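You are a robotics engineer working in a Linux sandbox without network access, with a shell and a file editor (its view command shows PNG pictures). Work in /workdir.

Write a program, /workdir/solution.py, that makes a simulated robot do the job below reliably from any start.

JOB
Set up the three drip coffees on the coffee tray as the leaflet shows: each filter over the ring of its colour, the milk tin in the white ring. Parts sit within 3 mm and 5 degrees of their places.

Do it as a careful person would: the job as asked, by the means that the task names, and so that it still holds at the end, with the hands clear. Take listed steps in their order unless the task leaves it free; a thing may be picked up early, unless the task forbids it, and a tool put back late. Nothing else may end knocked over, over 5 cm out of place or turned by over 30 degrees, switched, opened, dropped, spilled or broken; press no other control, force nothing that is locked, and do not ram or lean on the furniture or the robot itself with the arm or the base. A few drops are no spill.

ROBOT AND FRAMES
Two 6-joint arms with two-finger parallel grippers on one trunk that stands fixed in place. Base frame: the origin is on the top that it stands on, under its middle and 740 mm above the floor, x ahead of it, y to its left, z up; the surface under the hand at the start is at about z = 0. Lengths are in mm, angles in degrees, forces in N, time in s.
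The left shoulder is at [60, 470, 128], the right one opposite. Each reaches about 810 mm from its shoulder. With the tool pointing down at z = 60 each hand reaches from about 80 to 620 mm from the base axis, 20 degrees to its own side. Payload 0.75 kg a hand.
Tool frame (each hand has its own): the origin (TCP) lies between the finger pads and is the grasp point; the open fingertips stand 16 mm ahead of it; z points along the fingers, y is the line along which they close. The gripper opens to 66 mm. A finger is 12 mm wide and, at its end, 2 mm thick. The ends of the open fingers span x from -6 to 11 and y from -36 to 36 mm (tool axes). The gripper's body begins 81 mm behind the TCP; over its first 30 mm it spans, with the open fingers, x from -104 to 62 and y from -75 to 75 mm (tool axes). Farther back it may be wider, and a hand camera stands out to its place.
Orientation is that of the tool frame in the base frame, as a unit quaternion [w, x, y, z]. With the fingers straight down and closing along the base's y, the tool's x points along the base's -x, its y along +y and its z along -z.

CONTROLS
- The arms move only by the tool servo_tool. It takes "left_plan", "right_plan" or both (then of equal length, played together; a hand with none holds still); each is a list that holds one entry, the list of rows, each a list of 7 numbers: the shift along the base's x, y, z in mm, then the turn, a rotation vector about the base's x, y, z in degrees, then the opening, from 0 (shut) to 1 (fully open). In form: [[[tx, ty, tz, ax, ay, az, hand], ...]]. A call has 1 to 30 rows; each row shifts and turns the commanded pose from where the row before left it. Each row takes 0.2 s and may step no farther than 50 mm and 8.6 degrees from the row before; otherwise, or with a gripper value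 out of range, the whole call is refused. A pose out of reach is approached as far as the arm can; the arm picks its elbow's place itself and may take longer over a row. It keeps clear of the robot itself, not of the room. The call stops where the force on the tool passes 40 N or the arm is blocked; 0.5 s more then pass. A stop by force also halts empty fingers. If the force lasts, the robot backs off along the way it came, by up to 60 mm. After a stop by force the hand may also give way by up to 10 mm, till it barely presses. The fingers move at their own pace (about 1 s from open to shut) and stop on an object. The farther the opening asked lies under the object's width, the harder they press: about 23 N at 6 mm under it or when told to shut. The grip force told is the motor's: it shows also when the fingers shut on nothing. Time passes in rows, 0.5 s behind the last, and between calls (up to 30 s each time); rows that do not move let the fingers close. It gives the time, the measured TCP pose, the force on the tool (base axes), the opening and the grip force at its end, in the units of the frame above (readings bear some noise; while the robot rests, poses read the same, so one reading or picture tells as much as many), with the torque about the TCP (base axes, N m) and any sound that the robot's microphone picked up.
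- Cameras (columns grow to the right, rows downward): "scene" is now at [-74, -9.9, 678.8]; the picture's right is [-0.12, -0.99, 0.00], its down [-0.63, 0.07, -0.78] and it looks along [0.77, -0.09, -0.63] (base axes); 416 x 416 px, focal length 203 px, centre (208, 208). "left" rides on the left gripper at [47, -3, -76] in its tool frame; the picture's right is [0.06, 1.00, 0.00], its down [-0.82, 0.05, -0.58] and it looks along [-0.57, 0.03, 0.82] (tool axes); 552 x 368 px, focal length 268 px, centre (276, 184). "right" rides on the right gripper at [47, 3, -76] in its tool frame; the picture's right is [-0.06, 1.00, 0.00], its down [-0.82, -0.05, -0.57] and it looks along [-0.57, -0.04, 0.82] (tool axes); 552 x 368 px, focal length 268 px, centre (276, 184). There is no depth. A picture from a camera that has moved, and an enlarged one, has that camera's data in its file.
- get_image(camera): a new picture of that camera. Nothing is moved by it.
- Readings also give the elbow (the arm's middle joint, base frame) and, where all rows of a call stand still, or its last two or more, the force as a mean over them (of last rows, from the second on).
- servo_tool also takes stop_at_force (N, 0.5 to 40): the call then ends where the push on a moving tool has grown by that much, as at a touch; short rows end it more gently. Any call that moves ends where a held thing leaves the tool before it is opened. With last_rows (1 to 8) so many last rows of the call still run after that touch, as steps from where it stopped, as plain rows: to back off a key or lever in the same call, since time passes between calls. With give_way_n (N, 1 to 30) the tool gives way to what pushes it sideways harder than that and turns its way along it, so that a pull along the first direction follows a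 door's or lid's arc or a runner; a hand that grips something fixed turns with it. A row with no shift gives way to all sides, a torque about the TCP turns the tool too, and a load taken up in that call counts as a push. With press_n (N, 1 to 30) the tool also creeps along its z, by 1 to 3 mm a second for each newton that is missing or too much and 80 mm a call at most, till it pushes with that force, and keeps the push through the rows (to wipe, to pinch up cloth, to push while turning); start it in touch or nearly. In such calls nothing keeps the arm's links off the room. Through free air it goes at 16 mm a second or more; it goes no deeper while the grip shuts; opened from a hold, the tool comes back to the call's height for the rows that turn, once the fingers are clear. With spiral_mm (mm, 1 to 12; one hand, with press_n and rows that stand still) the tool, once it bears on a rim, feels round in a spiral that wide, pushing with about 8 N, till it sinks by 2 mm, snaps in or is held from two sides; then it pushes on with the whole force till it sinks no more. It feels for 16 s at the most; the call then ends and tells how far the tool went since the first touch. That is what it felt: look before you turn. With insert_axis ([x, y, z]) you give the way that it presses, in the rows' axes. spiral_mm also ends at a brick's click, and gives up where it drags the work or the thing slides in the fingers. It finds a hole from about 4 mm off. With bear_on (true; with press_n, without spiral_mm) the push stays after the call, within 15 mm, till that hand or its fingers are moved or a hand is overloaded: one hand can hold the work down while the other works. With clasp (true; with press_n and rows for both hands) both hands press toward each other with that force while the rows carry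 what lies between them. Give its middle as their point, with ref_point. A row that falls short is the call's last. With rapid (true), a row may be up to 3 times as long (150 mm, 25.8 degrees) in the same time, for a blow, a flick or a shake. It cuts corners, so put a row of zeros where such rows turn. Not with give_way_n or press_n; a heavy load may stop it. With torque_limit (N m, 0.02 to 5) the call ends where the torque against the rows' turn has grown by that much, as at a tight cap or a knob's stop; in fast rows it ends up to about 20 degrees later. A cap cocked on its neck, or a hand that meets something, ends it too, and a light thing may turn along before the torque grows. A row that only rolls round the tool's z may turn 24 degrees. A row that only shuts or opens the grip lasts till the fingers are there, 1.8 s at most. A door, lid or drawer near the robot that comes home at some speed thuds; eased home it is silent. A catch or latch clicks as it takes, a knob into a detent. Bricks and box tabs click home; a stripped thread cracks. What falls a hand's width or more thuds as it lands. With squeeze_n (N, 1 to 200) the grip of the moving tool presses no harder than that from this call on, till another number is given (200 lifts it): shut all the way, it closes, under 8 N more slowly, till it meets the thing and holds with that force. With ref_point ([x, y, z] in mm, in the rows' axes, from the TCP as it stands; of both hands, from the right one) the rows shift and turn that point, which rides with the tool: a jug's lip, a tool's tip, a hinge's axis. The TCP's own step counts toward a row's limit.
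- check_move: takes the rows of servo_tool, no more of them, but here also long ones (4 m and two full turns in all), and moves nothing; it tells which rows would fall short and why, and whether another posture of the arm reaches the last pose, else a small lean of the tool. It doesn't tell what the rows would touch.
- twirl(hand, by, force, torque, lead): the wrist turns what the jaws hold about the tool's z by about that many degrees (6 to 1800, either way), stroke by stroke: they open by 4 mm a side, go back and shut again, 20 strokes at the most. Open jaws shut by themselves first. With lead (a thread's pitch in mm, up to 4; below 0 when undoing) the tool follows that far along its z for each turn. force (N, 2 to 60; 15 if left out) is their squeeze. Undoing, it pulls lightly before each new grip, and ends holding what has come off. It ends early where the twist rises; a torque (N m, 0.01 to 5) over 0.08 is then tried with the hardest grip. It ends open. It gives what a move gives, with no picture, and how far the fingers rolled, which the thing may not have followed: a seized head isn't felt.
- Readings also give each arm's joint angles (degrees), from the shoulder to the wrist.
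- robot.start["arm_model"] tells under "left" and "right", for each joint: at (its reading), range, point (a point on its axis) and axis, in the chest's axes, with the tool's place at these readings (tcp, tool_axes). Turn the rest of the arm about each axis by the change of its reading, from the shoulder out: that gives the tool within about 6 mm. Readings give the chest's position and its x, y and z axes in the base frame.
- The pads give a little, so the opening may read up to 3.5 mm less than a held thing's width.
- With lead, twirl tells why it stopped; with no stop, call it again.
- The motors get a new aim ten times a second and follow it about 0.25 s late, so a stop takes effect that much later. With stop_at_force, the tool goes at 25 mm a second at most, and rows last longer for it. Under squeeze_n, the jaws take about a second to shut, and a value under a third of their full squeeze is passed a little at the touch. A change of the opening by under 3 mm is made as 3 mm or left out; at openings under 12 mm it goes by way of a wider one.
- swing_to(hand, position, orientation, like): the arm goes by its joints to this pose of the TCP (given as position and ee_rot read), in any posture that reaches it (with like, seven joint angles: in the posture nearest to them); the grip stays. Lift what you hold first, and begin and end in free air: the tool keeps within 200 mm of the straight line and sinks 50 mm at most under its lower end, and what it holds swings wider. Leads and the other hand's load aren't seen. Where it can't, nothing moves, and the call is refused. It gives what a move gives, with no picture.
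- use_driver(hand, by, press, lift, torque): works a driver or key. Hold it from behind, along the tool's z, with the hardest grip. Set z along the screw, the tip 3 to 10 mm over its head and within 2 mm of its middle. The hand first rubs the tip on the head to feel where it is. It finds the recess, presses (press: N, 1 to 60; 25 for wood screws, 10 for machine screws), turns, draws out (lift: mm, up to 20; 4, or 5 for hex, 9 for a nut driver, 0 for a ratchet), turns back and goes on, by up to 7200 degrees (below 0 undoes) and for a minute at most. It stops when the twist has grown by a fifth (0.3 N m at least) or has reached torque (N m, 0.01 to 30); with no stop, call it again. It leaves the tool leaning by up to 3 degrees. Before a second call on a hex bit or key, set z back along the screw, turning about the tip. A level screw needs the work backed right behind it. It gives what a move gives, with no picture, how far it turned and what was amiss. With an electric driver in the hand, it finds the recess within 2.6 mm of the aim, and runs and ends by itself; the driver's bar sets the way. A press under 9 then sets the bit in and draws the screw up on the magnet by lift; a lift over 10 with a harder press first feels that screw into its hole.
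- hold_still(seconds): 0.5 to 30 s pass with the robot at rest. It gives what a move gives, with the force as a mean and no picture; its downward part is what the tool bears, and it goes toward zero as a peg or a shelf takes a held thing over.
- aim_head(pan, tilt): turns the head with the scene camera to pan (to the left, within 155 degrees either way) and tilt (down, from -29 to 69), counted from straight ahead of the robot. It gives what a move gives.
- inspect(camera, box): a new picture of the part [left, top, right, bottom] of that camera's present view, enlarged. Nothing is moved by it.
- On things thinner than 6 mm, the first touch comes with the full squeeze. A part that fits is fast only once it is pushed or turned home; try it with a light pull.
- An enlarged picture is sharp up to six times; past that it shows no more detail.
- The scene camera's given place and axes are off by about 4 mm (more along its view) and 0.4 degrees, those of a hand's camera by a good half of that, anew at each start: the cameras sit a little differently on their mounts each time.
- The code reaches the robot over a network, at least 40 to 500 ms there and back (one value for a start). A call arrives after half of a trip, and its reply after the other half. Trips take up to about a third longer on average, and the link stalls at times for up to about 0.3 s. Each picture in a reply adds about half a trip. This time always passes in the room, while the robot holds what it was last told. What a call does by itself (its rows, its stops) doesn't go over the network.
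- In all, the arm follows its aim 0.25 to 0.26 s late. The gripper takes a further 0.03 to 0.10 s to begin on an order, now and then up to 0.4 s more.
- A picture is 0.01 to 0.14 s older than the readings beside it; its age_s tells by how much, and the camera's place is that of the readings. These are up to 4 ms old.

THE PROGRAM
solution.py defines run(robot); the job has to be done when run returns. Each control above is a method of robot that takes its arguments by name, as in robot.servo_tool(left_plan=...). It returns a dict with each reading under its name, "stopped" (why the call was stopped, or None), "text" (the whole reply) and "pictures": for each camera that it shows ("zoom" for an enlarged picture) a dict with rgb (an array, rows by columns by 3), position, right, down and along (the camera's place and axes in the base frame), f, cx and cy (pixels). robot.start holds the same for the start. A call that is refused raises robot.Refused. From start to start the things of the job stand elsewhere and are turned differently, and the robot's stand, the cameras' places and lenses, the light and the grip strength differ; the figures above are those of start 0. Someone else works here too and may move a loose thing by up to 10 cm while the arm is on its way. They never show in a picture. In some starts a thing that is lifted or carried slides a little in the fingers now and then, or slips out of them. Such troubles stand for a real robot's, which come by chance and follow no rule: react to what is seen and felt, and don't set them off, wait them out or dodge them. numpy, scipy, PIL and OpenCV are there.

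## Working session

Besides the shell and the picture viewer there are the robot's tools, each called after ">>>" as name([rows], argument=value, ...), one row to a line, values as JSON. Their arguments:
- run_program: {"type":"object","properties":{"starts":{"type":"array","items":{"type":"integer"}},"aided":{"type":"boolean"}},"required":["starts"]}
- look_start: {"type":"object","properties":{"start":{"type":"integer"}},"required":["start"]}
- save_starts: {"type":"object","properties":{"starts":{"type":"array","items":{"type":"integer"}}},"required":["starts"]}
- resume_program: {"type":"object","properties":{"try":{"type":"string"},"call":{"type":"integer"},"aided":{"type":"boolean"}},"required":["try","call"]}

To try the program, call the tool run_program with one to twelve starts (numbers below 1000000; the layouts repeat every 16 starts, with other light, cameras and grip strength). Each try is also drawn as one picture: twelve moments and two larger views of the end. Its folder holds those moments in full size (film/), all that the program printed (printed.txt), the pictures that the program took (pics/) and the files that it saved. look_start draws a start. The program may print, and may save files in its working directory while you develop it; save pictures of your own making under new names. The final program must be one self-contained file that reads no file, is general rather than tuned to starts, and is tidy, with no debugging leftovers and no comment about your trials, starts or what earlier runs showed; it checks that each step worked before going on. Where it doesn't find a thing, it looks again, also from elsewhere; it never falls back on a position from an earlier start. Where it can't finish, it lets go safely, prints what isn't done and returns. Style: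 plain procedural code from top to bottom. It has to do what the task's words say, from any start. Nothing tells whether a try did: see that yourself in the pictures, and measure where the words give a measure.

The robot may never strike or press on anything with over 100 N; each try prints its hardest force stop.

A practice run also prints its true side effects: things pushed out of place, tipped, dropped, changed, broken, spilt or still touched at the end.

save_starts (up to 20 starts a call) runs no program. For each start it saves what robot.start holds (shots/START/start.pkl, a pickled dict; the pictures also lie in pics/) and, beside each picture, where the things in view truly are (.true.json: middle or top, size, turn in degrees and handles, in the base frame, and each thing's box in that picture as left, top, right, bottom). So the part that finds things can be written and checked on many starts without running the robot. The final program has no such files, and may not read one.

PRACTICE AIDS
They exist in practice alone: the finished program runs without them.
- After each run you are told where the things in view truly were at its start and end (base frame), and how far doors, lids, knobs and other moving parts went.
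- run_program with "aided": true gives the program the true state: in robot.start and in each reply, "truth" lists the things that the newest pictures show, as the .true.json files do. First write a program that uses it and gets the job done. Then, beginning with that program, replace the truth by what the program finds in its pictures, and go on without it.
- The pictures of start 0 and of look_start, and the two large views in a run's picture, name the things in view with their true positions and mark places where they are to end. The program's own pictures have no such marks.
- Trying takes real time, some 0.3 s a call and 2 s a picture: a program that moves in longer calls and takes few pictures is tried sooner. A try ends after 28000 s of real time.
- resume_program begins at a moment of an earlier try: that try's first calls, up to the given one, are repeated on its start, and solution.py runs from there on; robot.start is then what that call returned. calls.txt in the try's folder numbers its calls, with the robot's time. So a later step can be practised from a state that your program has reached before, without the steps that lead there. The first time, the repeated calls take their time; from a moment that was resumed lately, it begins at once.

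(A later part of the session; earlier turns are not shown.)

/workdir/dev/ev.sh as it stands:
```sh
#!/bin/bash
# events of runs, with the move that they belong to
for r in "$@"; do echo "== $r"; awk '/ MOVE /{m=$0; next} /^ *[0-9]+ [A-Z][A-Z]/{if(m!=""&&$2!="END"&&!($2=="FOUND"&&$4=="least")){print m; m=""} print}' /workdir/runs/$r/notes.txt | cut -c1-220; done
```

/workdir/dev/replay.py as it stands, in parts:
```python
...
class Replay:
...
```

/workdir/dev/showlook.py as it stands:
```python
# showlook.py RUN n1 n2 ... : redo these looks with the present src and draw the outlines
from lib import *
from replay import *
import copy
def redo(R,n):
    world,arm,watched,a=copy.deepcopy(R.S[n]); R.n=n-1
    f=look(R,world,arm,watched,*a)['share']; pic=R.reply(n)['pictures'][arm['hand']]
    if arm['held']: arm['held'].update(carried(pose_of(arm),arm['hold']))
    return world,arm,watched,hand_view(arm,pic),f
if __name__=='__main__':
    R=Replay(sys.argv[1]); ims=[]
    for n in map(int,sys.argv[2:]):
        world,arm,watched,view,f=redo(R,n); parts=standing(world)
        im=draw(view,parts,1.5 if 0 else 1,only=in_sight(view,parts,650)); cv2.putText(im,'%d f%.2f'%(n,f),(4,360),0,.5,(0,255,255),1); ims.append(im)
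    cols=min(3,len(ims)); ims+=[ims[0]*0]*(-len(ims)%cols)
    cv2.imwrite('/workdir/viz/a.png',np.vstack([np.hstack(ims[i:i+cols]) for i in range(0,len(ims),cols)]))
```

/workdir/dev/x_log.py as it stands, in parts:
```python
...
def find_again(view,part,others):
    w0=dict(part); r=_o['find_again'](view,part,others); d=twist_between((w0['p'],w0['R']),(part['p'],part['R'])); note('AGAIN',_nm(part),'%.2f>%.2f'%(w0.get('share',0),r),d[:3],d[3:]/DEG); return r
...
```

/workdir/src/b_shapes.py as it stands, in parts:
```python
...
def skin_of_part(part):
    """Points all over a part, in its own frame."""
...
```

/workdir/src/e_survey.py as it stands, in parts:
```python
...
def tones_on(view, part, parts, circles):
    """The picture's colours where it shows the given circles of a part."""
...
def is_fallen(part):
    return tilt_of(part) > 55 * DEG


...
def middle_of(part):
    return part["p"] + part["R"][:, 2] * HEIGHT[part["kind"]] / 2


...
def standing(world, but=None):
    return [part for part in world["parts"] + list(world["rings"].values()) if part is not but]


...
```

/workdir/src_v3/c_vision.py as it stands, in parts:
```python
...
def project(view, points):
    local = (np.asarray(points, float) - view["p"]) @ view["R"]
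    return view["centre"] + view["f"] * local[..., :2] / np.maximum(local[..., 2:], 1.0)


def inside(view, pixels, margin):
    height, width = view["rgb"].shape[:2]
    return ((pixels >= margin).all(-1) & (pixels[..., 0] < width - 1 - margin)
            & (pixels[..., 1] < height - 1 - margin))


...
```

```bash
cd /workdir; dev/ev.sh 022_start0 022_start1 022_start2 022_start5 022_start6 022_start7 | grep -v "FOUND \[\]\|RESURVEY\|None$" | cut -c1-170
```

```text
== 022_start0
 15 FOUND 16 least 0.64
 36 FORGET tin: [428.3 323.7  34.6]
 36 LAID tin: [411. 341.  45.] [-0.7  0.7  0.4]
 89 FOUND [('tin:', [402.0, 350.0, 33.0], [-0.7, 0.71, 0.0], 1.03)]
 89 MOVE t76 tin: [421. 332.  33.] -> [429. 341.  13.] left lean 72 take 156 put -48 cost 14
132 FORGET glass: [ 432.3 -339.9   36.8]
132 LAID glass: [ 407. -369.   48.] [-0.6 -0.7  0.3]
185 FOUND [('glass:', [404.0, -379.0, 35.0], [-0.62, -0.78, 0.11], 0.73)]
187 TRUTH glass: ([402.0, -386.0, 35.0], 87, 129.0)
187 MOVE t240 glass: [ 428. -346.   33.] -> [ 413. -362.   13.] right lean 72 take -144 put 24 cost 9
190 AGAIN glass: 0.47>0.47 [0. 0. 0.] [0. 0. 0.]
209 RESULT glass: [ 412. -363.   48.] tilt 0 ([410.0, -371.0, 48.0], 0, -127.0)
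224 FORGET chamber:teal [ 558.5 -354.9   44.7]
224 LAID chamber:teal [ 542. -378.   56.] [-0.5 -0.8  0.4]
276 FOUND [('chamber:teal', [563.0, -347.0, 39.0], [0.0, 0.0, 1.0], 1.06)]
292 SOUND thud
293 FORGET disc: [384.6 224.7 111.7]
293 LAID disc: [375. 233. 102.] [-0.6  0.5 -0.6]
347 FOUND [('disc:', [328.0, 240.0, 19.0], [0.34, -0.78, -0.52], 0.82)]
347 TRUTH disc: ([330.0, 235.0, 13.0], 122, -50.0)
347 NOPLAN
362 FORGET lid:teal [595.1 315.3 111.4]
362 LAID lid:teal [589. 324. 102.] [-0.4  0.6 -0.6]
415 FOUND [('lid:teal', [637.0, 284.0, 23.0], [-0.0, 0.0, 1.0], 0.9)]
415 TRUTH disc: ([330.0, 235.0, 13.0], 122, -50.0)
415 END cpu 96
== 022_start1
 13 FOUND 16 least 0.59
 35 FORGET tin: [421.3 164.1  32.1]
 35 LAID tin: [409. 184.  43.] [-0.5  0.8  0.4]
 70 FOUND [('tin:', [399.0, 193.0, 32.0], [-0.52, 0.85, 0.01], 0.99)]
 70 MOVE t80 tin: [413. 170.  32.] -> [446. 146.  13.] left lean 72 take 162 put -24 cost 27
106 SOUND crash
106 FORGET glass: [579.  204.6  35.4]
106 LAID glass: [569. 242.  45.] [-0.3  0.9  0.2]
140 HANDSEARCH [('glass', None)]
150 FOUND [('glass:', [478.0, 78.0, 33.0], [-0.72, 0.69, 0.09], 0.55)]
153 AGAIN glass: 0.30>0.30 [0. 0. 0.] [0. 0. 0.]
153 FORGET glass: [506.9  50.2  29.3]
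157 FOUND [('glass:', [369.0, 56.0, 37.0], [0.78, 0.62, -0.09], 0.53)]
159 AGAIN glass: 0.21>0.21 [0. 0. 0.] [0. 0. 0.]
159 FORGET glass: [337.8  30.8  40.8]
162 FOUND [('glass:', [683.0, -79.0, 33.0], [0.72, -0.69, -0.02], 0.53)]
164 AGAIN glass: 0.40>0.40 [0. 0. 0.] [0. 0. 0.]
164 NOPLAN
179 FORGET chamber:gold [ 450.7 -316.    40.1]
179 LAID chamber:gold [ 432. -293.   48.] [-0.6  0.8  0.2]
214 FOUND [('chamber:gold', [441.0, -292.0, 36.0], [-0.53, 0.8, 0.27], 0.76)]
216 DOUBT glass: [655.3 -52.   33.7]
216 AGAIN chamber:gold 0.53>0.84 [-3.5  4.   4.5] [6.8 3.2 4.3]
216 TRUTH chamber:gold ([438.0, -290.0, 40.0], 71, 68.0)
216 MOVE t436 chamber:gold [ 455. -311.   30.] -> [ 608. -322.   19.] right lean 88 take 128 put 24 cost 13
219 DOUBT glass: [655.3 -52.   33.7]
219 TROUBLE things have moved
219 RESULT chamber:gold [ 438. -288.   40.] tilt 72 ([438.0, -290.0, 40.0], 71, 68.0)
255 MOVE t460 chamber:gold [ 455. -312.   30.] -> [ 626. -286.   13.] right lean 72 take 128 put 48 cost 15
276 RESULT chamber:gold [ 625. -286.   39.] tilt 0 ([625.0, -289.0, 39.0], 0, 19.0)
296 FORGET disc: [544.2 233.3 123.7]
296 LAID disc: [533. 239. 113.] [-0.7  0.3 -0.7]
332 FOUND [('disc:', [650.0, 276.0, 23.0], [-0.77, -0.56, -0.31], 0.95)]
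332 TRUTH disc: ([654.0, 274.0, 19.0], 108, 108.0)
332 MOVE t599 disc: [663. 285.  28.] -> [374. 110.  22.] left lean 88 take -115 put -24 cost 39
335 AGAIN disc: 0.50>0.69 [ 2.6 -0.8 -9.5] [-0.9  1.7 -0.6]
353 AGAIN disc: 0.33>0.91 [-3.1  9.4  0.3] [ 0.1 -0.2  0. ]
353 RESULT disc: [372. 120.  24.] tilt 0 ([372.0, 117.0, 24.0], 0, -129.0)
370 FORGET lid:teal [523.6 215.8 126. ]
370 LAID lid:teal [514. 221. 116.] [-0.7  0.3 -0.7]
406 FORGET glass: [655.3 -52.   33.7]
406 FOUND [('lid:teal', [548.0, 213.0, 23.0], [-0.0, -0.0, 1.0], 1.04)]
406 FOUND [('glass:', [357.0, 26.0, 35.0], [0.07, -1.0, -0.02], 0.45)]
408 AGAIN glass: 0.37>0.37 [0. 0. 0.] [0. 0. 0.]
408 FORGET glass: [356.1  67.2  35.7]
408 FOUND [('glass:', [495.0, 179.0, 34.0], [-0.83, -0.55, 0.03], 0.43)]
410 AGAIN glass: 0.29>0.29 [0. 0. 0.] [0. 0. 0.]
410 FORGET glass: [527.8 201.4  32.8]
410 HANDSEARCH [('glass', None)]
414 FOUND [('glass:', [503.0, -10.0, 34.0], [0.29, -0.92, 0.26], 0.54)]
417 AGAIN glass: 0.38>0.38 [0. 0. 0.] [0. 0. 0.]
417 FORGET glass: [489.7  27.7  22.2]
419 FOUND [('glass:', [517.0, -16.0, 38.0], [0.14, -0.98, -0.14], 0.52)]
421 AGAIN glass: 0.42>0.42 [0. 0. 0.] [0. 0. 0.]
422 END cpu 285
== 022_start2
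 15 FOUND 16 least 0.58
 37 FORGET tin: [598.7 188.5  34.5]
 37 LAID tin: [583. 208.  43.] [-0.6  0.7  0.3]
 90 FOUND [('tin:', [578.0, 214.0, 33.0], [-0.63, 0.78, 0.01], 0.92)]
 90 MOVE t74 tin: [594. 194.  32.] -> [496. 334.  19.] left lean 88 take 144 put -24 cost 14
131 FORGET glass: [ 403.3 -251.1   33.7]
131 LAID glass: [ 383. -284.   45.] [-0.5 -0.8  0.3]
184 FOUND [('glass:', [363.0, -284.0, 34.0], [-0.46, -0.89, 0.08], 0.5)]
186 AGAIN glass: 0.26>0.69 [17.3 -8.6  1.7] [ 1.3 -0.7 -1.2]
186 TRUTH glass: ([385.0, -294.0, 34.0], 87, -28.0)
186 MOVE t222 glass: [ 399. -257.   32.] -> [ 387. -278.   13.] right lean 72 take -138 put 24 cost 8
189 AGAIN glass: 0.57>0.57 [0. 0. 0.] [0. 0. 0.]
206 RESULT glass: [ 387. -278.   48.] tilt 0 ([392.0, -279.0, 48.0], 0, 144.0)
223 FORGET chamber:teal [ 530.2 -349.4   41.6]
223 LAID chamber:teal [ 530. -380.   48.] [-0.  -1.   0.2]
276 FOUND [('chamber:teal', [547.0, -389.0, 36.0], [0.08, -1.0, -0.0], 1.03)]
276 TRUTH chamber:teal ([551.0, -390.0, 36.0], 90, 4.0)
276 MOVE t301 chamber:teal [ 544. -358.   36.] -> [ 567. -368.   13.] right lean 72 take -98 put -24 cost 12
289 ASIDE
289 FORGET chamber:teal [ 543.  -360.5   59.2]
291 TROUBLE it has shifted too far in the fingers
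291 RESULT chamber:teal [ 545. -391.   52.] tilt 103 ([552.0, -380.0, 40.0], 71, 6.0)
343 FOUND [('chamber:teal', [546.0, -378.0, 40.0], [0.15, -0.94, 0.32], 1.01)]
343 MOVE t363 chamber:teal [ 541. -349.   30.] -> [ 567. -368.   13.] right lean 72 take -107 put -24 cost 12
362 RESULT chamber:teal [ 564. -369.   39.] tilt 0 ([570.0, -370.0, 39.0], 0, 78.0)
362 NOLAY disc
379 FORGET lid:gold [ 448.3 -375.2  121.1]
379 LAID lid:gold [ 439. -368.  113.] [-0.7  0.5 -0.6]
434 FOUND [('lid:gold', [489.0, -391.0, 23.0], [-0.0, 0.0, 1.0], 0.98)]
434 END cpu 130
== 022_start5
 13 FOUND 16 least 0.55
 34 FORGET tin: [441.  296.5  44.4]
 34 LAID tin: [426. 316.  53.] [-0.6  0.8  0.3]
 69 FOUND [('tin:', [420.0, 324.0, 32.0], [-0.62, 0.78, 0.0], 1.0)]
 69 MOVE t74 tin: [436. 303.  32.] -> [428. 298.  13.] left lean 72 take 152 put -48 cost 15
 98 AGAIN glass: 0.07>0.07 [0. 0. 0.] [0. 0. 0.]
 98 FORGET glass: [ 372.9 -385.6    8. ]
 98 LAYFAIL it isn't where it was
132 FOUND [('glass:', [432.0, -373.0, 48.0], [0.0, 0.0, 1.0], 0.78)]
151 FORGET chamber:red [385.5 121.2  36.1]
151 LAID chamber:red [376. 149.  45.] [-0.3  0.9  0.3]
186 FOUND [('chamber:red', [378.0, 148.0, 41.0], [-0.28, 0.9, 0.34], 0.83)]
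186 TRUTH chamber:red ([379.0, 147.0, 40.0], 70, -48.0)
186 MOVE t246 chamber:red [387. 120.  30.] -> [410. 135.  13.] left lean 72 take 166 put -24 cost 15
207 RESULT chamber:red [410. 135.  39.] tilt 0 ([410.0, 134.0, 39.0], 0, 98.0)
225 FORGET disc: [516.6 269.8 122.1]
225 LAID disc: [517. 282. 112.] [ 0.   0.8 -0.7]
260 FOUND [('disc:', [522.0, 260.0, 24.0], [-0.0, -0.0, 1.0], 1.03)]
276 SOUND thud
277 FORGET lid:teal [376.7 217.6 124.9]
277 LAID lid:teal [371. 227. 116.] [-0.4  0.7 -0.6]
312 FOUND [('lid:teal', [375.0, 181.0, 23.0], [-0.0, -0.0, 1.0], 1.06)]
312 END cpu 127
== 022_start6
 15 FOUND 16 least 0.71
 35 FORGET tin: [362.1 319.4  33.1]
 35 LAID tin: [386. 318.  44.] [ 0.9 -0.   0.4]
 87 FOUND [('tin:', [398.0, 323.0, 33.0], [1.0, -0.03, -0.01], 1.01)]
 87 MOVE t73 tin: [372. 324.  33.] -> [367. 317.  13.] left lean 72 take 24 put -48 cost 15
121 FORGET glass: [605.5 198.5  34.5]
121 LAID glass: [598. 237.  44.] [-0.2  1.   0.2]
173 FOUND [('glass:', [594.0, 242.0, 36.0], [-0.17, 0.98, 0.05], 0.54)]
175 AGAIN glass: 0.54>0.54 [0. 0. 0.] [0. 0. 0.]
175 TRUTH glass: ([603.0, 239.0, 34.0], 87, -5.0)
175 MOVE t219 glass: [602. 204.  33.] -> [511. 336.  13.] left lean 72 take 126 put -24 cost 7
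178 AGAIN glass: 0.39>0.39 [0. 0. 0.] [0. 0. 0.]
178 FORGET glass: [602.8 203.5  33.2]
178 TROUBLE it isn't where it was
178 RESULT glass: [596. 243.  35.] tilt 87 ([603.0, 239.0, 34.0], 87, -5.0)
231 FOUND [('glass:', [619.0, 254.0, 35.0], [-0.27, 0.95, 0.16], 0.53)]
233 AGAIN glass: 0.29>0.29 [0. 0. 0.] [0. 0. 0.]
233 FORGET glass: [630.2 215.7  28.4]
233 HANDSEARCH [('glass', None)]
235 FOUND [('glass:', [598.0, 80.0, 38.0], [1.0, 0.02, 0.03], 0.58)]
237 AGAIN glass: 0.21>0.21 [0. 0. 0.] [0. 0. 0.]
237 FORGET glass: [558.4  78.9  36.7]
243 FOUND [('glass:', [581.0, -43.0, 48.0], [-0.95, 0.32, -0.01], 0.58)]
247 DOUBT glass: [618.9 -55.5  47.9]
249 DOUBT glass: [618.9 -55.5  47.9]
251 DOUBT glass: [618.9 -55.5  47.9]
251 AGAIN glass: 0.16>0.16 [0. 0. 0.] [0. 0. 0.]
251 FORGET glass: [618.9 -55.5  47.9]
263 FOUND [('glass:', [434.0, -244.0, 35.0], [-0.84, 0.52, 0.13], 0.5)]
265 AGAIN glass: 0.34>0.34 [0. 0. 0.] [0. 0. 0.]
265 FORGET glass: [ 467.5 -264.9   29.6]
265 MISSING [('glass', None)]
281 FORGET chamber:teal [ 492.4 -369.6   52.9]
281 LAID chamber:teal [ 465. -383.   58.] [-0.9 -0.4  0.2]
335 FOUND [('chamber:teal', [462.0, -377.0, 40.0], [-0.87, -0.37, 0.33], 0.95), ('glass:', [438.0, -346.0, 31.0], [-0.87, 0.43, 0.25], 0.45)]
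337 AGAIN glass: 0.16>0.16 [0. 0. 0.] [0. 0. 0.]
337 FORGET glass: [ 472.8 -363.1   21.5]
337 FOUND [('glass:', [618.0, 272.0, 35.0], [-0.17, 0.98, 0.07], 0.43)]
340 AGAIN glass: 0.23>0.23 [0. 0. 0.] [0. 0. 0.]
340 FORGET glass: [625.3 232.7  32.5]
340 HANDSEARCH [('glass', None)]
347 FOUND [('glass:', [378.0, -148.0, 35.0], [-1.0, -0.01, 0.05], 0.61)]
349 AGAIN glass: 0.20>0.20 [0. 0. 0.] [0. 0. 0.]
349 FORGET glass: [ 418.1 -147.8   32.7]
361 FOUND [('glass:', [666.0, -82.0, 31.0], [0.73, 0.67, 0.16], 0.53)]
363 AGAIN glass: 0.44>0.44 [0. 0. 0.] [0. 0. 0.]
363 TRUTH chamber:teal ([468.0, -380.0, 40.0], 71, -98.0)
363 MOVE t732 chamber:teal [ 489. -366.   30.] -> [ 548. -348.   13.] right lean 72 take -183 put 24 cost 12
386 RESULT chamber:teal [ 549. -349.   39.] tilt 0 ([554.0, -352.0, 39.0], 0, 80.0)
403 FORGET disc: [590.8 332.8 123.5]
403 LAID disc: [580. 338. 113.] [-0.7  0.3 -0.7]
457 FORGET glass: [ 635.1 -108.6   22.3]
457 FOUND [('disc:', [611.0, 325.0, 24.0], [0.0, 0.0, 1.0], 1.08)]
457 FOUND [('glass:', [583.0, 235.0, 35.0], [-0.27, 0.95, 0.16], 0.55)]
459 AGAIN glass: 0.19>0.51 [11.6  1.6 10.7] [-8.5 -0.3 -9.8]
459 TRUTH glass: ([612.0, 232.0, 34.0], 87, -10.0)
475 FORGET lid:red [502.4 334.6 118. ]
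475 LAID lid:red [492. 337. 108.] [-0.7  0.2 -0.7]
529 FOUND [('lid:red', [519.0, 329.0, 23.0], [-0.0, 0.0, 1.0], 0.95)]
529 TRUTH glass: ([612.0, 232.0, 34.0], 87, -10.0)
529 END cpu 378
== 022_start7
 15 FOUND 16 least 0.57
 35 FORGET tin: [443.9 315.4  32.9]
 35 LAID tin: [432. 336.  44.] [-0.4  0.8  0.4]
 36 SOUND thud, thud
 88 HANDSEARCH [('tin', None)]
 92 FOUND [('tin:', [689.0, -62.0, 29.0], [0.6, -0.78, -0.21], 0.52)]
 96 DOUBT tin: [673.2 -41.8  34.1]
 98 DOUBT tin: [673.2 -41.8  34.1]
100 DOUBT tin: [673.2 -41.8  34.1]
100 AGAIN tin: 0.32>0.32 [0. 0. 0.] [0. 0. 0.]
100 FORGET tin: [673.2 -41.8  34.1]
103 FOUND [('tin:', [499.0, 172.0, 33.0], [-0.29, 0.95, 0.08], 0.55)]
105 AGAIN tin: 0.34>0.34 [0. 0. 0.] [0. 0. 0.]
105 FORGET tin: [506.1 147.1  31.1]
107 FOUND [('tin:', [479.0, 166.0, 32.0], [-0.77, 0.64, -0.03], 0.61)]
109 AGAIN tin: 0.46>0.46 [0. 0. 0.] [0. 0. 0.]
109 NOPLAN
112 AGAIN glass: 0.06>0.06 [0. 0. 0.] [0. 0. 0.]
112 FORGET glass: [ 371.  -432.1    4.5]
112 LAYFAIL it isn't where it was
164 FORGET tin: [499.1 148.6  33.7]
164 FOUND [('glass:', [290.0, -469.0, 40.0], [0.0, -0.0, 1.0], 0.92)]
164 HANDSEARCH [('tin', None)]
166 FOUND [('tin:', [525.0, -4.0, 56.0], [0.18, -0.98, -0.03], 0.53)]
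169 AGAIN tin: 0.25>0.25 [0. 0. 0.] [0. 0. 0.]
169 FORGET tin: [519.8  21.7  56.9]
172 FOUND [('tin:', [506.0, 72.0, 57.0], [0.64, -0.73, 0.23], 0.52)]
174 AGAIN tin: 0.33>0.33 [0. 0. 0.] [0. 0. 0.]
174 FORGET tin: [489.2  91.4  50.6]
182 FOUND [('tin:', [647.0, -69.0, 32.0], [0.2, -0.98, -0.04], 0.5)]
185 AGAIN tin: 0.21>0.21 [0. 0. 0.] [0. 0. 0.]
185 FORGET tin: [641.4 -43.6  33.6]
190 FOUND [('tin:', [301.0, 150.0, 25.0], [0.99, 0.14, 0.01], 0.57)]
192 AGAIN tin: 0.30>0.30 [0. 0. 0.] [0. 0. 0.]
192 FORGET tin: [275.6 146.3  24.9]
199 FOUND [('tin:', [454.0, -244.0, 33.0], [-0.96, -0.27, -0.12], 0.52)]
201 AGAIN tin: 0.20>0.20 [0. 0. 0.] [0. 0. 0.]
201 FORGET tin: [ 478.6 -237.5   36.3]
201 MISSING [('tin', None)]
216 FORGET chamber:gold [ 410.5 -400.9   42. ]
216 LAID chamber:gold [ 385. -389.   55.] [-0.8  0.4  0.4]
270 FOUND [('chamber:gold', [407.0, -340.0, 37.0], [-0.72, 0.69, -0.0], 0.83), ('tin:', [420.0, -371.0, 34.0], [1.0, -0.01, -0.02], 0.55)]
272 AGAIN tin: 0.16>0.16 [0. 0. 0.] [0. 0. 0.]
272 FORGET tin: [ 394.3 -371.    34. ]
272 FOUND [('tin:', [399.0, -373.0, 31.0], [-1.0, 0.04, 0.07], 0.47)]
274 AGAIN tin: 0.18>0.18 [0. 0. 0.] [0. 0. 0.]
274 FORGET tin: [ 424.7 -373.8   29.3]
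274 FOUND [('tin:', [371.0, -312.0, 35.0], [0.93, -0.33, 0.18], 0.45)]
276 AGAIN tin: 0.39>0.39 [0. 0. 0.] [0. 0. 0.]
276 FORGET tin: [ 346.9 -303.7   30.5]
276 HANDSEARCH [('tin', None)]
278 FOUND [('tin:', [432.0, -315.0, 33.0], [0.64, 0.77, 0.01], 0.56)]
280 AGAIN tin: 0.38>0.38 [0. 0. 0.] [0. 0. 0.]
280 FORGET tin: [ 414.7 -333.3   32.7]
284 FOUND [('tin:', [434.0, -292.0, 33.0], [-0.73, 0.67, 0.11], 0.59)]
286 AGAIN tin: 0.31>0.31 [0. 0. 0.] [0. 0. 0.]
286 FORGET tin: [ 452.8 -309.4   30.1]
288 FOUND [('tin:', [506.0, -106.0, 61.0], [0.94, -0.3, -0.18], 0.59)]
290 AGAIN tin: 0.32>0.32 [0. 0. 0.] [0. 0. 0.]
290 FORGET tin: [481.6 -98.5  65.3]
295 FOUND [('tin:', [680.0, 213.0, 30.0], [0.03, -1.0, -0.04], 0.51)]
297 AGAIN tin: 0.30>0.30 [0. 0. 0.] [0. 0. 0.]
297 FORGET tin: [679.1 238.9  31.2]
299 FOUND [('tin:', [339.0, 217.0, 35.0], [-0.31, 0.23, 0.92], 0.56)]
301 AGAIN tin: 0.32>0.32 [0. 0. 0.] [0. 0. 0.]
301 FORGET tin: [347.  210.5  11.1]
308 FOUND [('tin:', [364.0, -299.0, 34.0], [-0.96, -0.16, -0.22], 0.53)]
310 AGAIN tin: 0.28>0.28 [0. 0. 0.] [0. 0. 0.]
310 FORGET tin: [ 389.2 -294.5   40. ]
310 MISSING [('tin', None)]
310 TRUTH chamber:gold ([401.0, -343.0, 37.0], 90, 47.0)
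310 MOVE t739 chamber:gold [ 429. -361.   37.] -> [ 415. -410.   36.] right lean 104 take 120 put 115 cost 20
328 RESULT chamber:gold [ 399. -382.   37.] tilt 91 ([393.0, -385.0, 37.0], 90, 34.0)
328 MOVE t774 chamber:gold [ 416. -408.   37.] -> [ 596. -204.   19.] right lean 88 take 102 put 24 cost 16
348 RESULT chamber:gold [ 594. -208.   39.] tilt 0 ([589.0, -211.0, 39.0], 0, 10.0)
366 FORGET disc: [ 423.6 -367.6  124.6]
366 LAID disc: [ 412. -369.  114.] [-0.8 -0.1 -0.7]
420 FOUND [('disc:', [457.0, -372.0, 24.0], [-0.0, 0.0, 1.0], 1.05)]
420 HANDSEARCH [('tin', None)]
425 FOUND [('tin:', [405.0, 79.0, 55.0], [0.46, -0.85, 0.25], 0.55)]
427 AGAIN tin: 0.46>0.46 [0. 0. 0.] [0. 0. 0.]
430 AGAIN lid:teal 0.56>0.71 [ 0.6 -0.8  1.6] [-0.1  0.1 -0. ]
445 FORGET lid:teal [458.3 333.9 125.4]
445 LAID lid:teal [448. 338. 116.] [-0.7  0.3 -0.6]
500 FORGET tin: [415.9  54.6  61.8]
500 FOUND [('lid:teal', [565.0, 253.0, 24.0], [-0.37, 0.53, -0.76], 0.77)]
502 HANDSEARCH [('tin', None)]
504 FOUND [('tin:', [412.0, -22.0, 54.0], [-0.45, 0.89, -0.06], 0.51)]
507 AGAIN tin: 0.26>0.26 [0. 0. 0.] [0. 0. 0.]
507 FORGET tin: [423.6 -45.6  55.3]
512 FOUND [('tin:', [447.0, 79.0, 55.0], [0.96, 0.14, 0.23], 0.55)]
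514 AGAIN tin: 0.41>0.41 [0. 0. 0.] [0. 0. 0.]
514 TRUTH lid:teal ([561.0, 250.0, 23.0], 139, 2.0)
514 MOVE t1123 lid:teal [571. 247.  35.] -> [525. 326.  35.] left lean 136 take 162 put 123 cost 48
534 AGAIN lid:teal 0.42>0.83 [-4.2  0.  -4.5] [ 0.  -4.6 -3.9]
534 RESULT lid:teal [519. 332.  22.] tilt 140 ([513.0, 328.0, 23.0], 138, -29.0)
534 MOVE t1159 lid:teal [518. 322.  33.] -> [524. 336.  27.] left lean 104 take 101 put -24 cost 36
553 AGAIN lid:teal 0.41>0.77 [-4.8  4.3  1.9] [-1.4 -0.7 -0. ]
553 RESULT lid:teal [517. 342.  23.] tilt 0 ([510.0, 339.0, 23.0], 0, -103.0)
554 END cpu 699
```

```bash
cd /workdir/dev; export OMP_NUM_THREADS=1; python3 showlook.py 022_start6 175 178 233 235 459 237; python3 - <<'E'
from replay import *
R=Replay('022_start6')
last=None
for n,(name,kw,r) in enumerate(R.L):
    for t in r.get('truth',[]):
        if 'glass' in t['name'] and t['centre'][1]>0 and t['centre']!=last: last=t['centre']; print(n,name,r.get('time'),t['centre'],t['tilt'],t['yaw'])
E
grep -n "" ../runs/022_start2/notes.txt | sed -n '/^.*276 MOVE/,/291 RESULT/p' | cut -c1-200
```

```text
0 start 0.0 [607.0, 236.0, 48.0] 0 -155.0
115 servo_tool 156.5 [606.0, 236.0, 62.0] 0 -156.0
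117 servo_tool 158.6 [605.0, 237.0, 65.0] 0 -156.0
118 servo_tool 164.9 [604.0, 232.0, 97.0] 77 -36.0
119 servo_tool 167.5 [605.0, 233.0, 44.0] 76 -37.0
120 servo_tool 168.8 [605.0, 239.0, 35.0] 87 2.0
121 servo_tool 171.4 [603.0, 239.0, 34.0] 87 -5.0
390 servo_tool 799.8 [607.0, 236.0, 34.0] 87 -7.0
391 servo_tool 800.8 [610.0, 234.0, 34.0] 87 -8.0
392 servo_tool 801.7 [611.0, 233.0, 34.0] 87 -8.0
394 servo_tool 803.6 [612.0, 232.0, 34.0] 87 -10.0
52:276 MOVE t301 chamber:teal [ 544. -358.   36.] -> [ 567. -368.   13.] right lean 72 take -98 put -24 cost 12
53:279    look f0.74 d[0.6 0.5 0.3] [-0.  -0.1 -0. ] chamber 0.78 [ 0.  -0.5  0.9] [ 0.5  2.8 -0.3]
54:286    ease 6 [-1.  1. -3.] tilt 0.1
55:289    look f0.40 d[-0.2  0.1 -0.1] [-0.  0.  0.] held 0.39 [-0.3 -0.3 -4.8] [ 0.2 12.2  0.3] w56.1
56:289 ASIDE
57:289 FORGET chamber:teal [ 543.  -360.5   59.2]
58:291 TROUBLE it has shifted too far in the fingers
59:291 RESULT chamber:teal [ 545. -391.   52.] tilt 103 ([552.0, -380.0, 40.0], 71, 6.0)
```

View /workdir/viz/a.png

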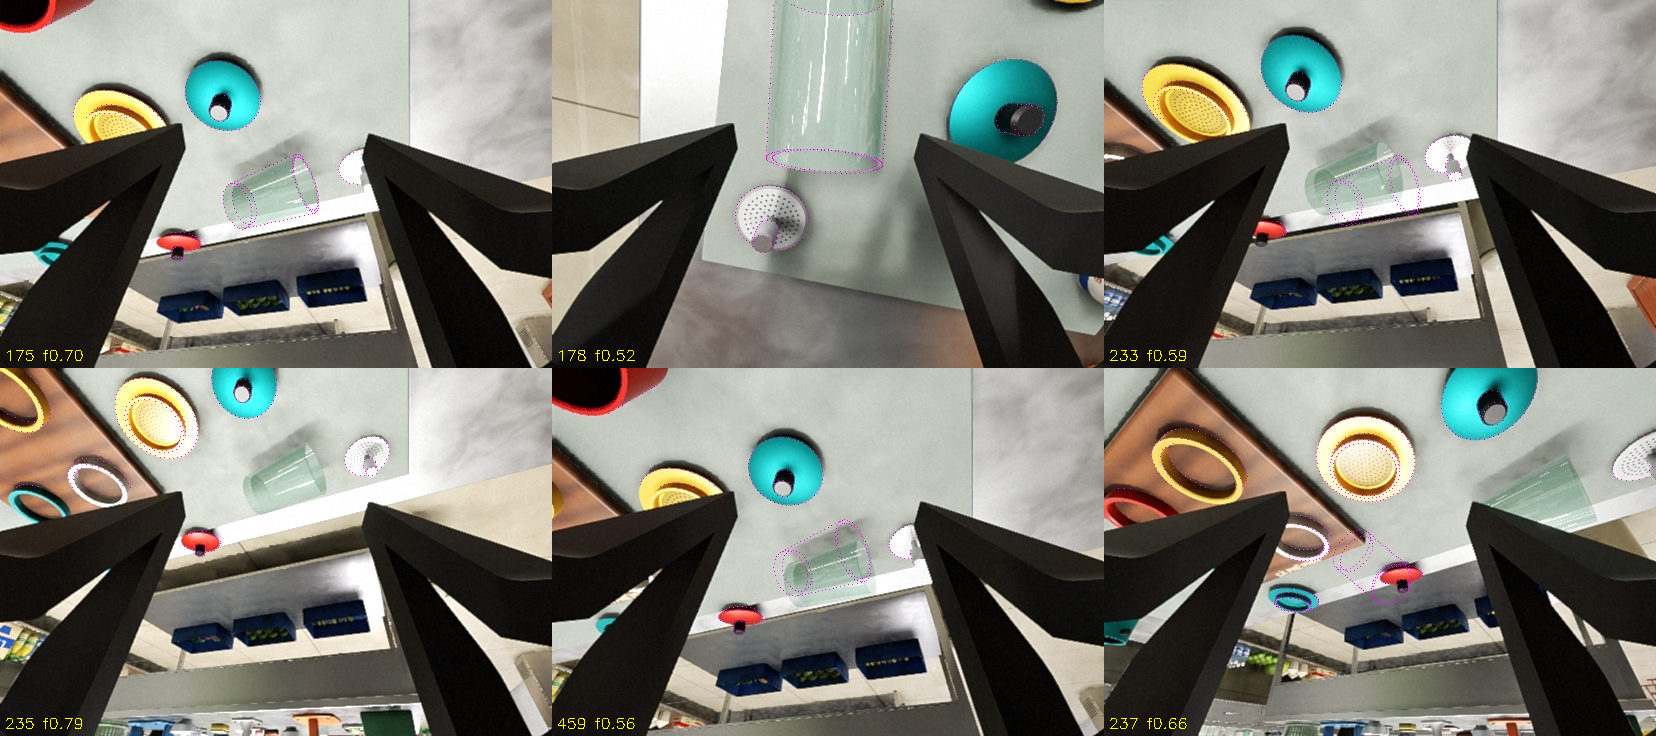

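```bash
cd /workdir/dev; export OMP_NUM_THREADS=1; cat > t62.py <<'E'
from showlook import *
def green_step(view,part):
    pixels=project(view,skin_of_part(part)@part['R'].T+part['p'])
    hull=cv2.convexHull(np.float32(pixels))[:,0]; mid=hull.mean(0)
    pts=np.vstack([np.linspace(a,b,int(np.linalg.norm(b-a))+1,endpoint=False) for a,b in zip(hull,np.roll(hull,1,0))])
    out=[]
    for k in (0.85,1.15):
        q=mid+(pts-mid)*k; ok=inside(view,q,1); c,r=np.int32(np.rint(q)).clip(0,np.array(view['rgb'].shape[1::-1])-1).T; t=view['tones'][r,c]
        out.append(np.where(ok,np.log((t[:,1]+20)/(t[:,0]+20)),np.nan))
    d=out[0]-out[1]; d=d[~np.isnan(d)]
    return (np.median(d),np.mean((d>0.015)&(d<0.25))) if len(d) else (0,0)
def blue(view,part,parts):
    t=tones_on(view,part,parts,[(25,7.5),(25,44.5)])
    return np.mean(np.log((t[:,2]+20)/(t[:,0]+20))>0.4) if len(t) else -1,len(t)
if __name__=='__main__':
  for run in sys.argv[1:]:
    R=Replay(run); last={}
    for n in sorted(k for k in R.S if isinstance(k,int)):
        w=R.S[n][2]
        if w is None or w['kind'] not in('glass','tin') or R.S[n][1]['held'] : continue
        world,arm,w,view,f=redo(R,n)
        if w['share']<0.6: find_again(view,w,standing(world,w))
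        ts=[t for k in range(max(0,n-3),n+1) for t in R.L[k][2].get('truth',[]) if w['kind'] in t['name'].split()]
        d=min([np.linalg.norm(np.array(t['centre'])-middle_of(w)) for t in ts],default=999)
        print(run,n,w['kind'],'fallen' if is_fallen(w) else 'up','d%.0f'%d,'share %.2f'%w['share'],np.round(green_step(view,w) if w['kind']=='glass' else blue(view,w,standing(world,w)),2),flush=True)
E
(python3 t62.py 022_start0 022_start1 022_start2 022_start6 021_start3 > /tmp/a1.txt & python3 t62.py 022_start7 022_start5 021_start5 021_start9 021_start10 020_start100 020_start101 > /tmp/a2.txt; wait); cat /tmp/a1.txt /tmp/a2.txt | sort -k3,4 -k5.2n
```

```text
021_start10 149 glass fallen d2 share 0.53 [0.13 1.  ]
021_start3 182 glass fallen d3 share 0.51 [0.09 0.77]
022_start0 187 glass fallen d8 share 0.63 [0.09 1.  ]
022_start0 190 glass fallen d8 share 0.47 [0.1 1. ]
022_start1 153 glass fallen d485 share 0.30 [-0.01  0.06]
022_start1 159 glass fallen d447 share 0.21 [0.   0.17]
022_start1 164 glass fallen d452 share 0.40 [-0.01  0.09]
022_start1 408 glass fallen d418 share 0.37 [0.03 0.48]
022_start1 410 glass fallen d587 share 0.29 [-0.    0.07]
022_start1 417 glass fallen d410 share 0.38 [-0.    0.19]
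022_start1 421 glass fallen d409 share 0.42 [0.   0.26]
022_start2 186 glass fallen d5 share 0.69 [0.09 1.  ]
022_start2 189 glass fallen d5 share 0.57 [0.08 0.95]
022_start6 175 glass fallen d9 share 0.54 [0.07 1.  ]
022_start6 178 glass fallen d8 share 0.39 [0.07 0.98]
022_start6 233 glass fallen d22 share 0.29 [0.03 0.64]
022_start6 237 glass fallen d159 share 0.21 [-0.    0.08]
022_start6 251 glass fallen d283 share 0.16 [0.02 0.28]
022_start6 265 glass fallen d91 share 0.34 [-0.    0.17]
022_start6 337 glass fallen d77 share 0.16 [-0.   0.1]
022_start6 340 glass fallen d36 share 0.23 [0.02 0.62]
022_start6 349 glass fallen d163 share 0.20 [0.01 0.48]
022_start6 363 glass fallen d328 share 0.44 [-0.    0.21]
022_start6 459 glass fallen d14 share 0.51 [0.09 0.99]
020_start100 136 glass up d1 share 0.70 [0.09 0.86]
020_start100 159 glass up d1 share 0.77 [0.11 0.51]
020_start100 163 glass up d1 share 0.68 [0.11 1.  ]
020_start100 186 glass up d0 share 0.77 [0.06 0.46]
020_start100 190 glass up d1 share 0.76 [0.11 1.  ]
020_start100 211 glass up d1 share 0.76 [0.08 0.35]
020_start101 110 glass up d5 share 0.73 [0.09 0.57]
020_start101 114 glass up d7 share 0.74 [0.09 1.  ]
020_start101 137 glass up d6 share 0.78 [0.09 0.64]
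020_start101 141 glass up d4 share 0.74 [0.09 0.94]
020_start101 161 glass up d6 share 0.84 [0.18 0.4 ]
020_start101 88 glass up d4 share 0.73 [0.1  0.89]
021_start10 167 glass up d1 share 0.57 [0.11 0.45]
021_start10 99 glass up d2 share 0.71 [0.09 0.76]
021_start3 116 glass up d3 share 0.88 [0.02 0.35]
021_start3 198 glass up d3 share 0.84 [0.1  0.64]
021_start5 235 glass up d2 share 0.75 [0.13 0.93]
021_start9 73 glass up d5 share 0.36 [0.12 0.91]
022_start0 118 glass up d8 share 0.75 [0.08 0.72]
022_start0 209 glass up d7 share 0.79 [0.12 0.72]
022_start1 94 glass up d3 share 0.64 [0.12 1.  ]
022_start2 118 glass up d5 share 0.78 [0.09 0.59]
022_start2 206 glass up d5 share 0.80 [0.14 0.54]
022_start5 134 glass up d2 share 0.71 [0.08 0.69]
022_start5 98 glass up d2 share 0.07 [0.   0.28]
022_start6 108 glass up d7 share 0.70 [0.1  0.98]
022_start7 112 glass up d7 share 0.06 [-0.  0.]
021_start10 73 tin fallen d999 share 0.77 [ 1. 40.]
021_start3 90 tin fallen d999 share 0.72 [ 0.89 38.  ]
021_start5 108 tin fallen d999 share 0.17 [ 0.5 38. ]
021_start5 146 tin fallen d999 share 0.17 [ 0.5 40. ]
021_start5 191 tin fallen d999 share 0.33 [ 0.42 40.  ]
021_start5 70 tin fallen d999 share 0.22 [ 0.48 40.  ]
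022_start0 92 tin fallen d999 share 0.85 [ 0.84 38.  ]
022_start1 73 tin fallen d999 share 0.76 [ 0.89 38.  ]
022_start2 93 tin fallen d999 share 0.72 [ 0.82 38.  ]
022_start5 72 tin fallen d999 share 0.82 [ 0.95 38.  ]
022_start6 89 tin fallen d999 share 0.85 [ 0.92 38.  ]
022_start7 100 tin fallen d999 share 0.32 [ 0. 42.]
022_start7 105 tin fallen d999 share 0.34 [ 0. 39.]
022_start7 109 tin fallen d999 share 0.46 [ 0. 40.]
022_start7 169 tin fallen d999 share 0.25 [ 0. 42.]
022_start7 174 tin fallen d999 share 0.33 [ 0. 42.]
022_start7 185 tin fallen d999 share 0.21 [ 0. 42.]
022_start7 192 tin fallen d999 share 0.30 [ 0. 40.]
022_start7 201 tin fallen d999 share 0.20 [ 0. 42.]
022_start7 272 tin fallen d999 share 0.16 [ 0. 30.]
022_start7 274 tin fallen d999 share 0.18 [ 0. 29.]
022_start7 276 tin fallen d999 share 0.39 [ 0. 28.]
022_start7 280 tin fallen d999 share 0.38 [ 0. 21.]
022_start7 286 tin fallen d999 share 0.31 [ 0. 33.]
022_start7 290 tin fallen d999 share 0.32 [ 0.08 40.  ]
022_start7 297 tin fallen d999 share 0.30 [ 0. 42.]
022_start7 310 tin fallen d999 share 0.28 [ 0. 42.]
022_start7 427 tin fallen d999 share 0.46 [ 0. 40.]
022_start7 507 tin fallen d999 share 0.26 [ 0. 42.]
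022_start7 514 tin fallen d999 share 0.41 [ 0. 40.]
020_start100 111 tin up d999 share 0.86 [ 0.28 32.  ]
020_start100 132 tin up d999 share 0.76 [ 0.5 28. ]
020_start101 65 tin up d999 share 0.91 [ 0.62 32.  ]
020_start101 84 tin up d999 share 0.87 [ 0.52 25.  ]
021_start10 20 tin up d999 share 0.75 [ 0.5 36. ]
021_start10 90 tin up d999 share 0.74 [ 0.78 40.  ]
021_start3 108 tin up d999 share 0.75 [ 0.54 24.  ]
021_start3 22 tin up d999 share 0.84 [ 0. 34.]
021_start5 20 tin up d999 share 0.88 [ 0.77 35.  ]
021_start9 20 tin up d999 share 0.82 [ 0.49 35.  ]
022_start0 110 tin up d999 share 0.76 [ 0.47 38.  ]
022_start0 22 tin up d999 share 0.79 [ 0.25 36.  ]
022_start1 20 tin up d999 share 0.80 [ 0.64 36.  ]
022_start1 91 tin up d999 share 0.72 [ 0.74 38.  ]
022_start2 110 tin up d999 share 0.71 [ 0.41 22.  ]
022_start2 22 tin up d999 share 0.81 [ 0.7 40. ]
022_start5 20 tin up d999 share 0.77 [ 0.33 36.  ]
022_start5 90 tin up d999 share 0.76 [ 0.66 38.  ]
022_start6 106 tin up d999 share 0.80 [ 0.63 38.  ]
022_start6 23 tin up d999 share 0.87 [ 0.37 35.  ]
022_start7 22 tin up d999 share 0.85 [ 0.25 36.  ]
022_start7 301 tin up d999 share 0.32 [ 0. 29.]
```

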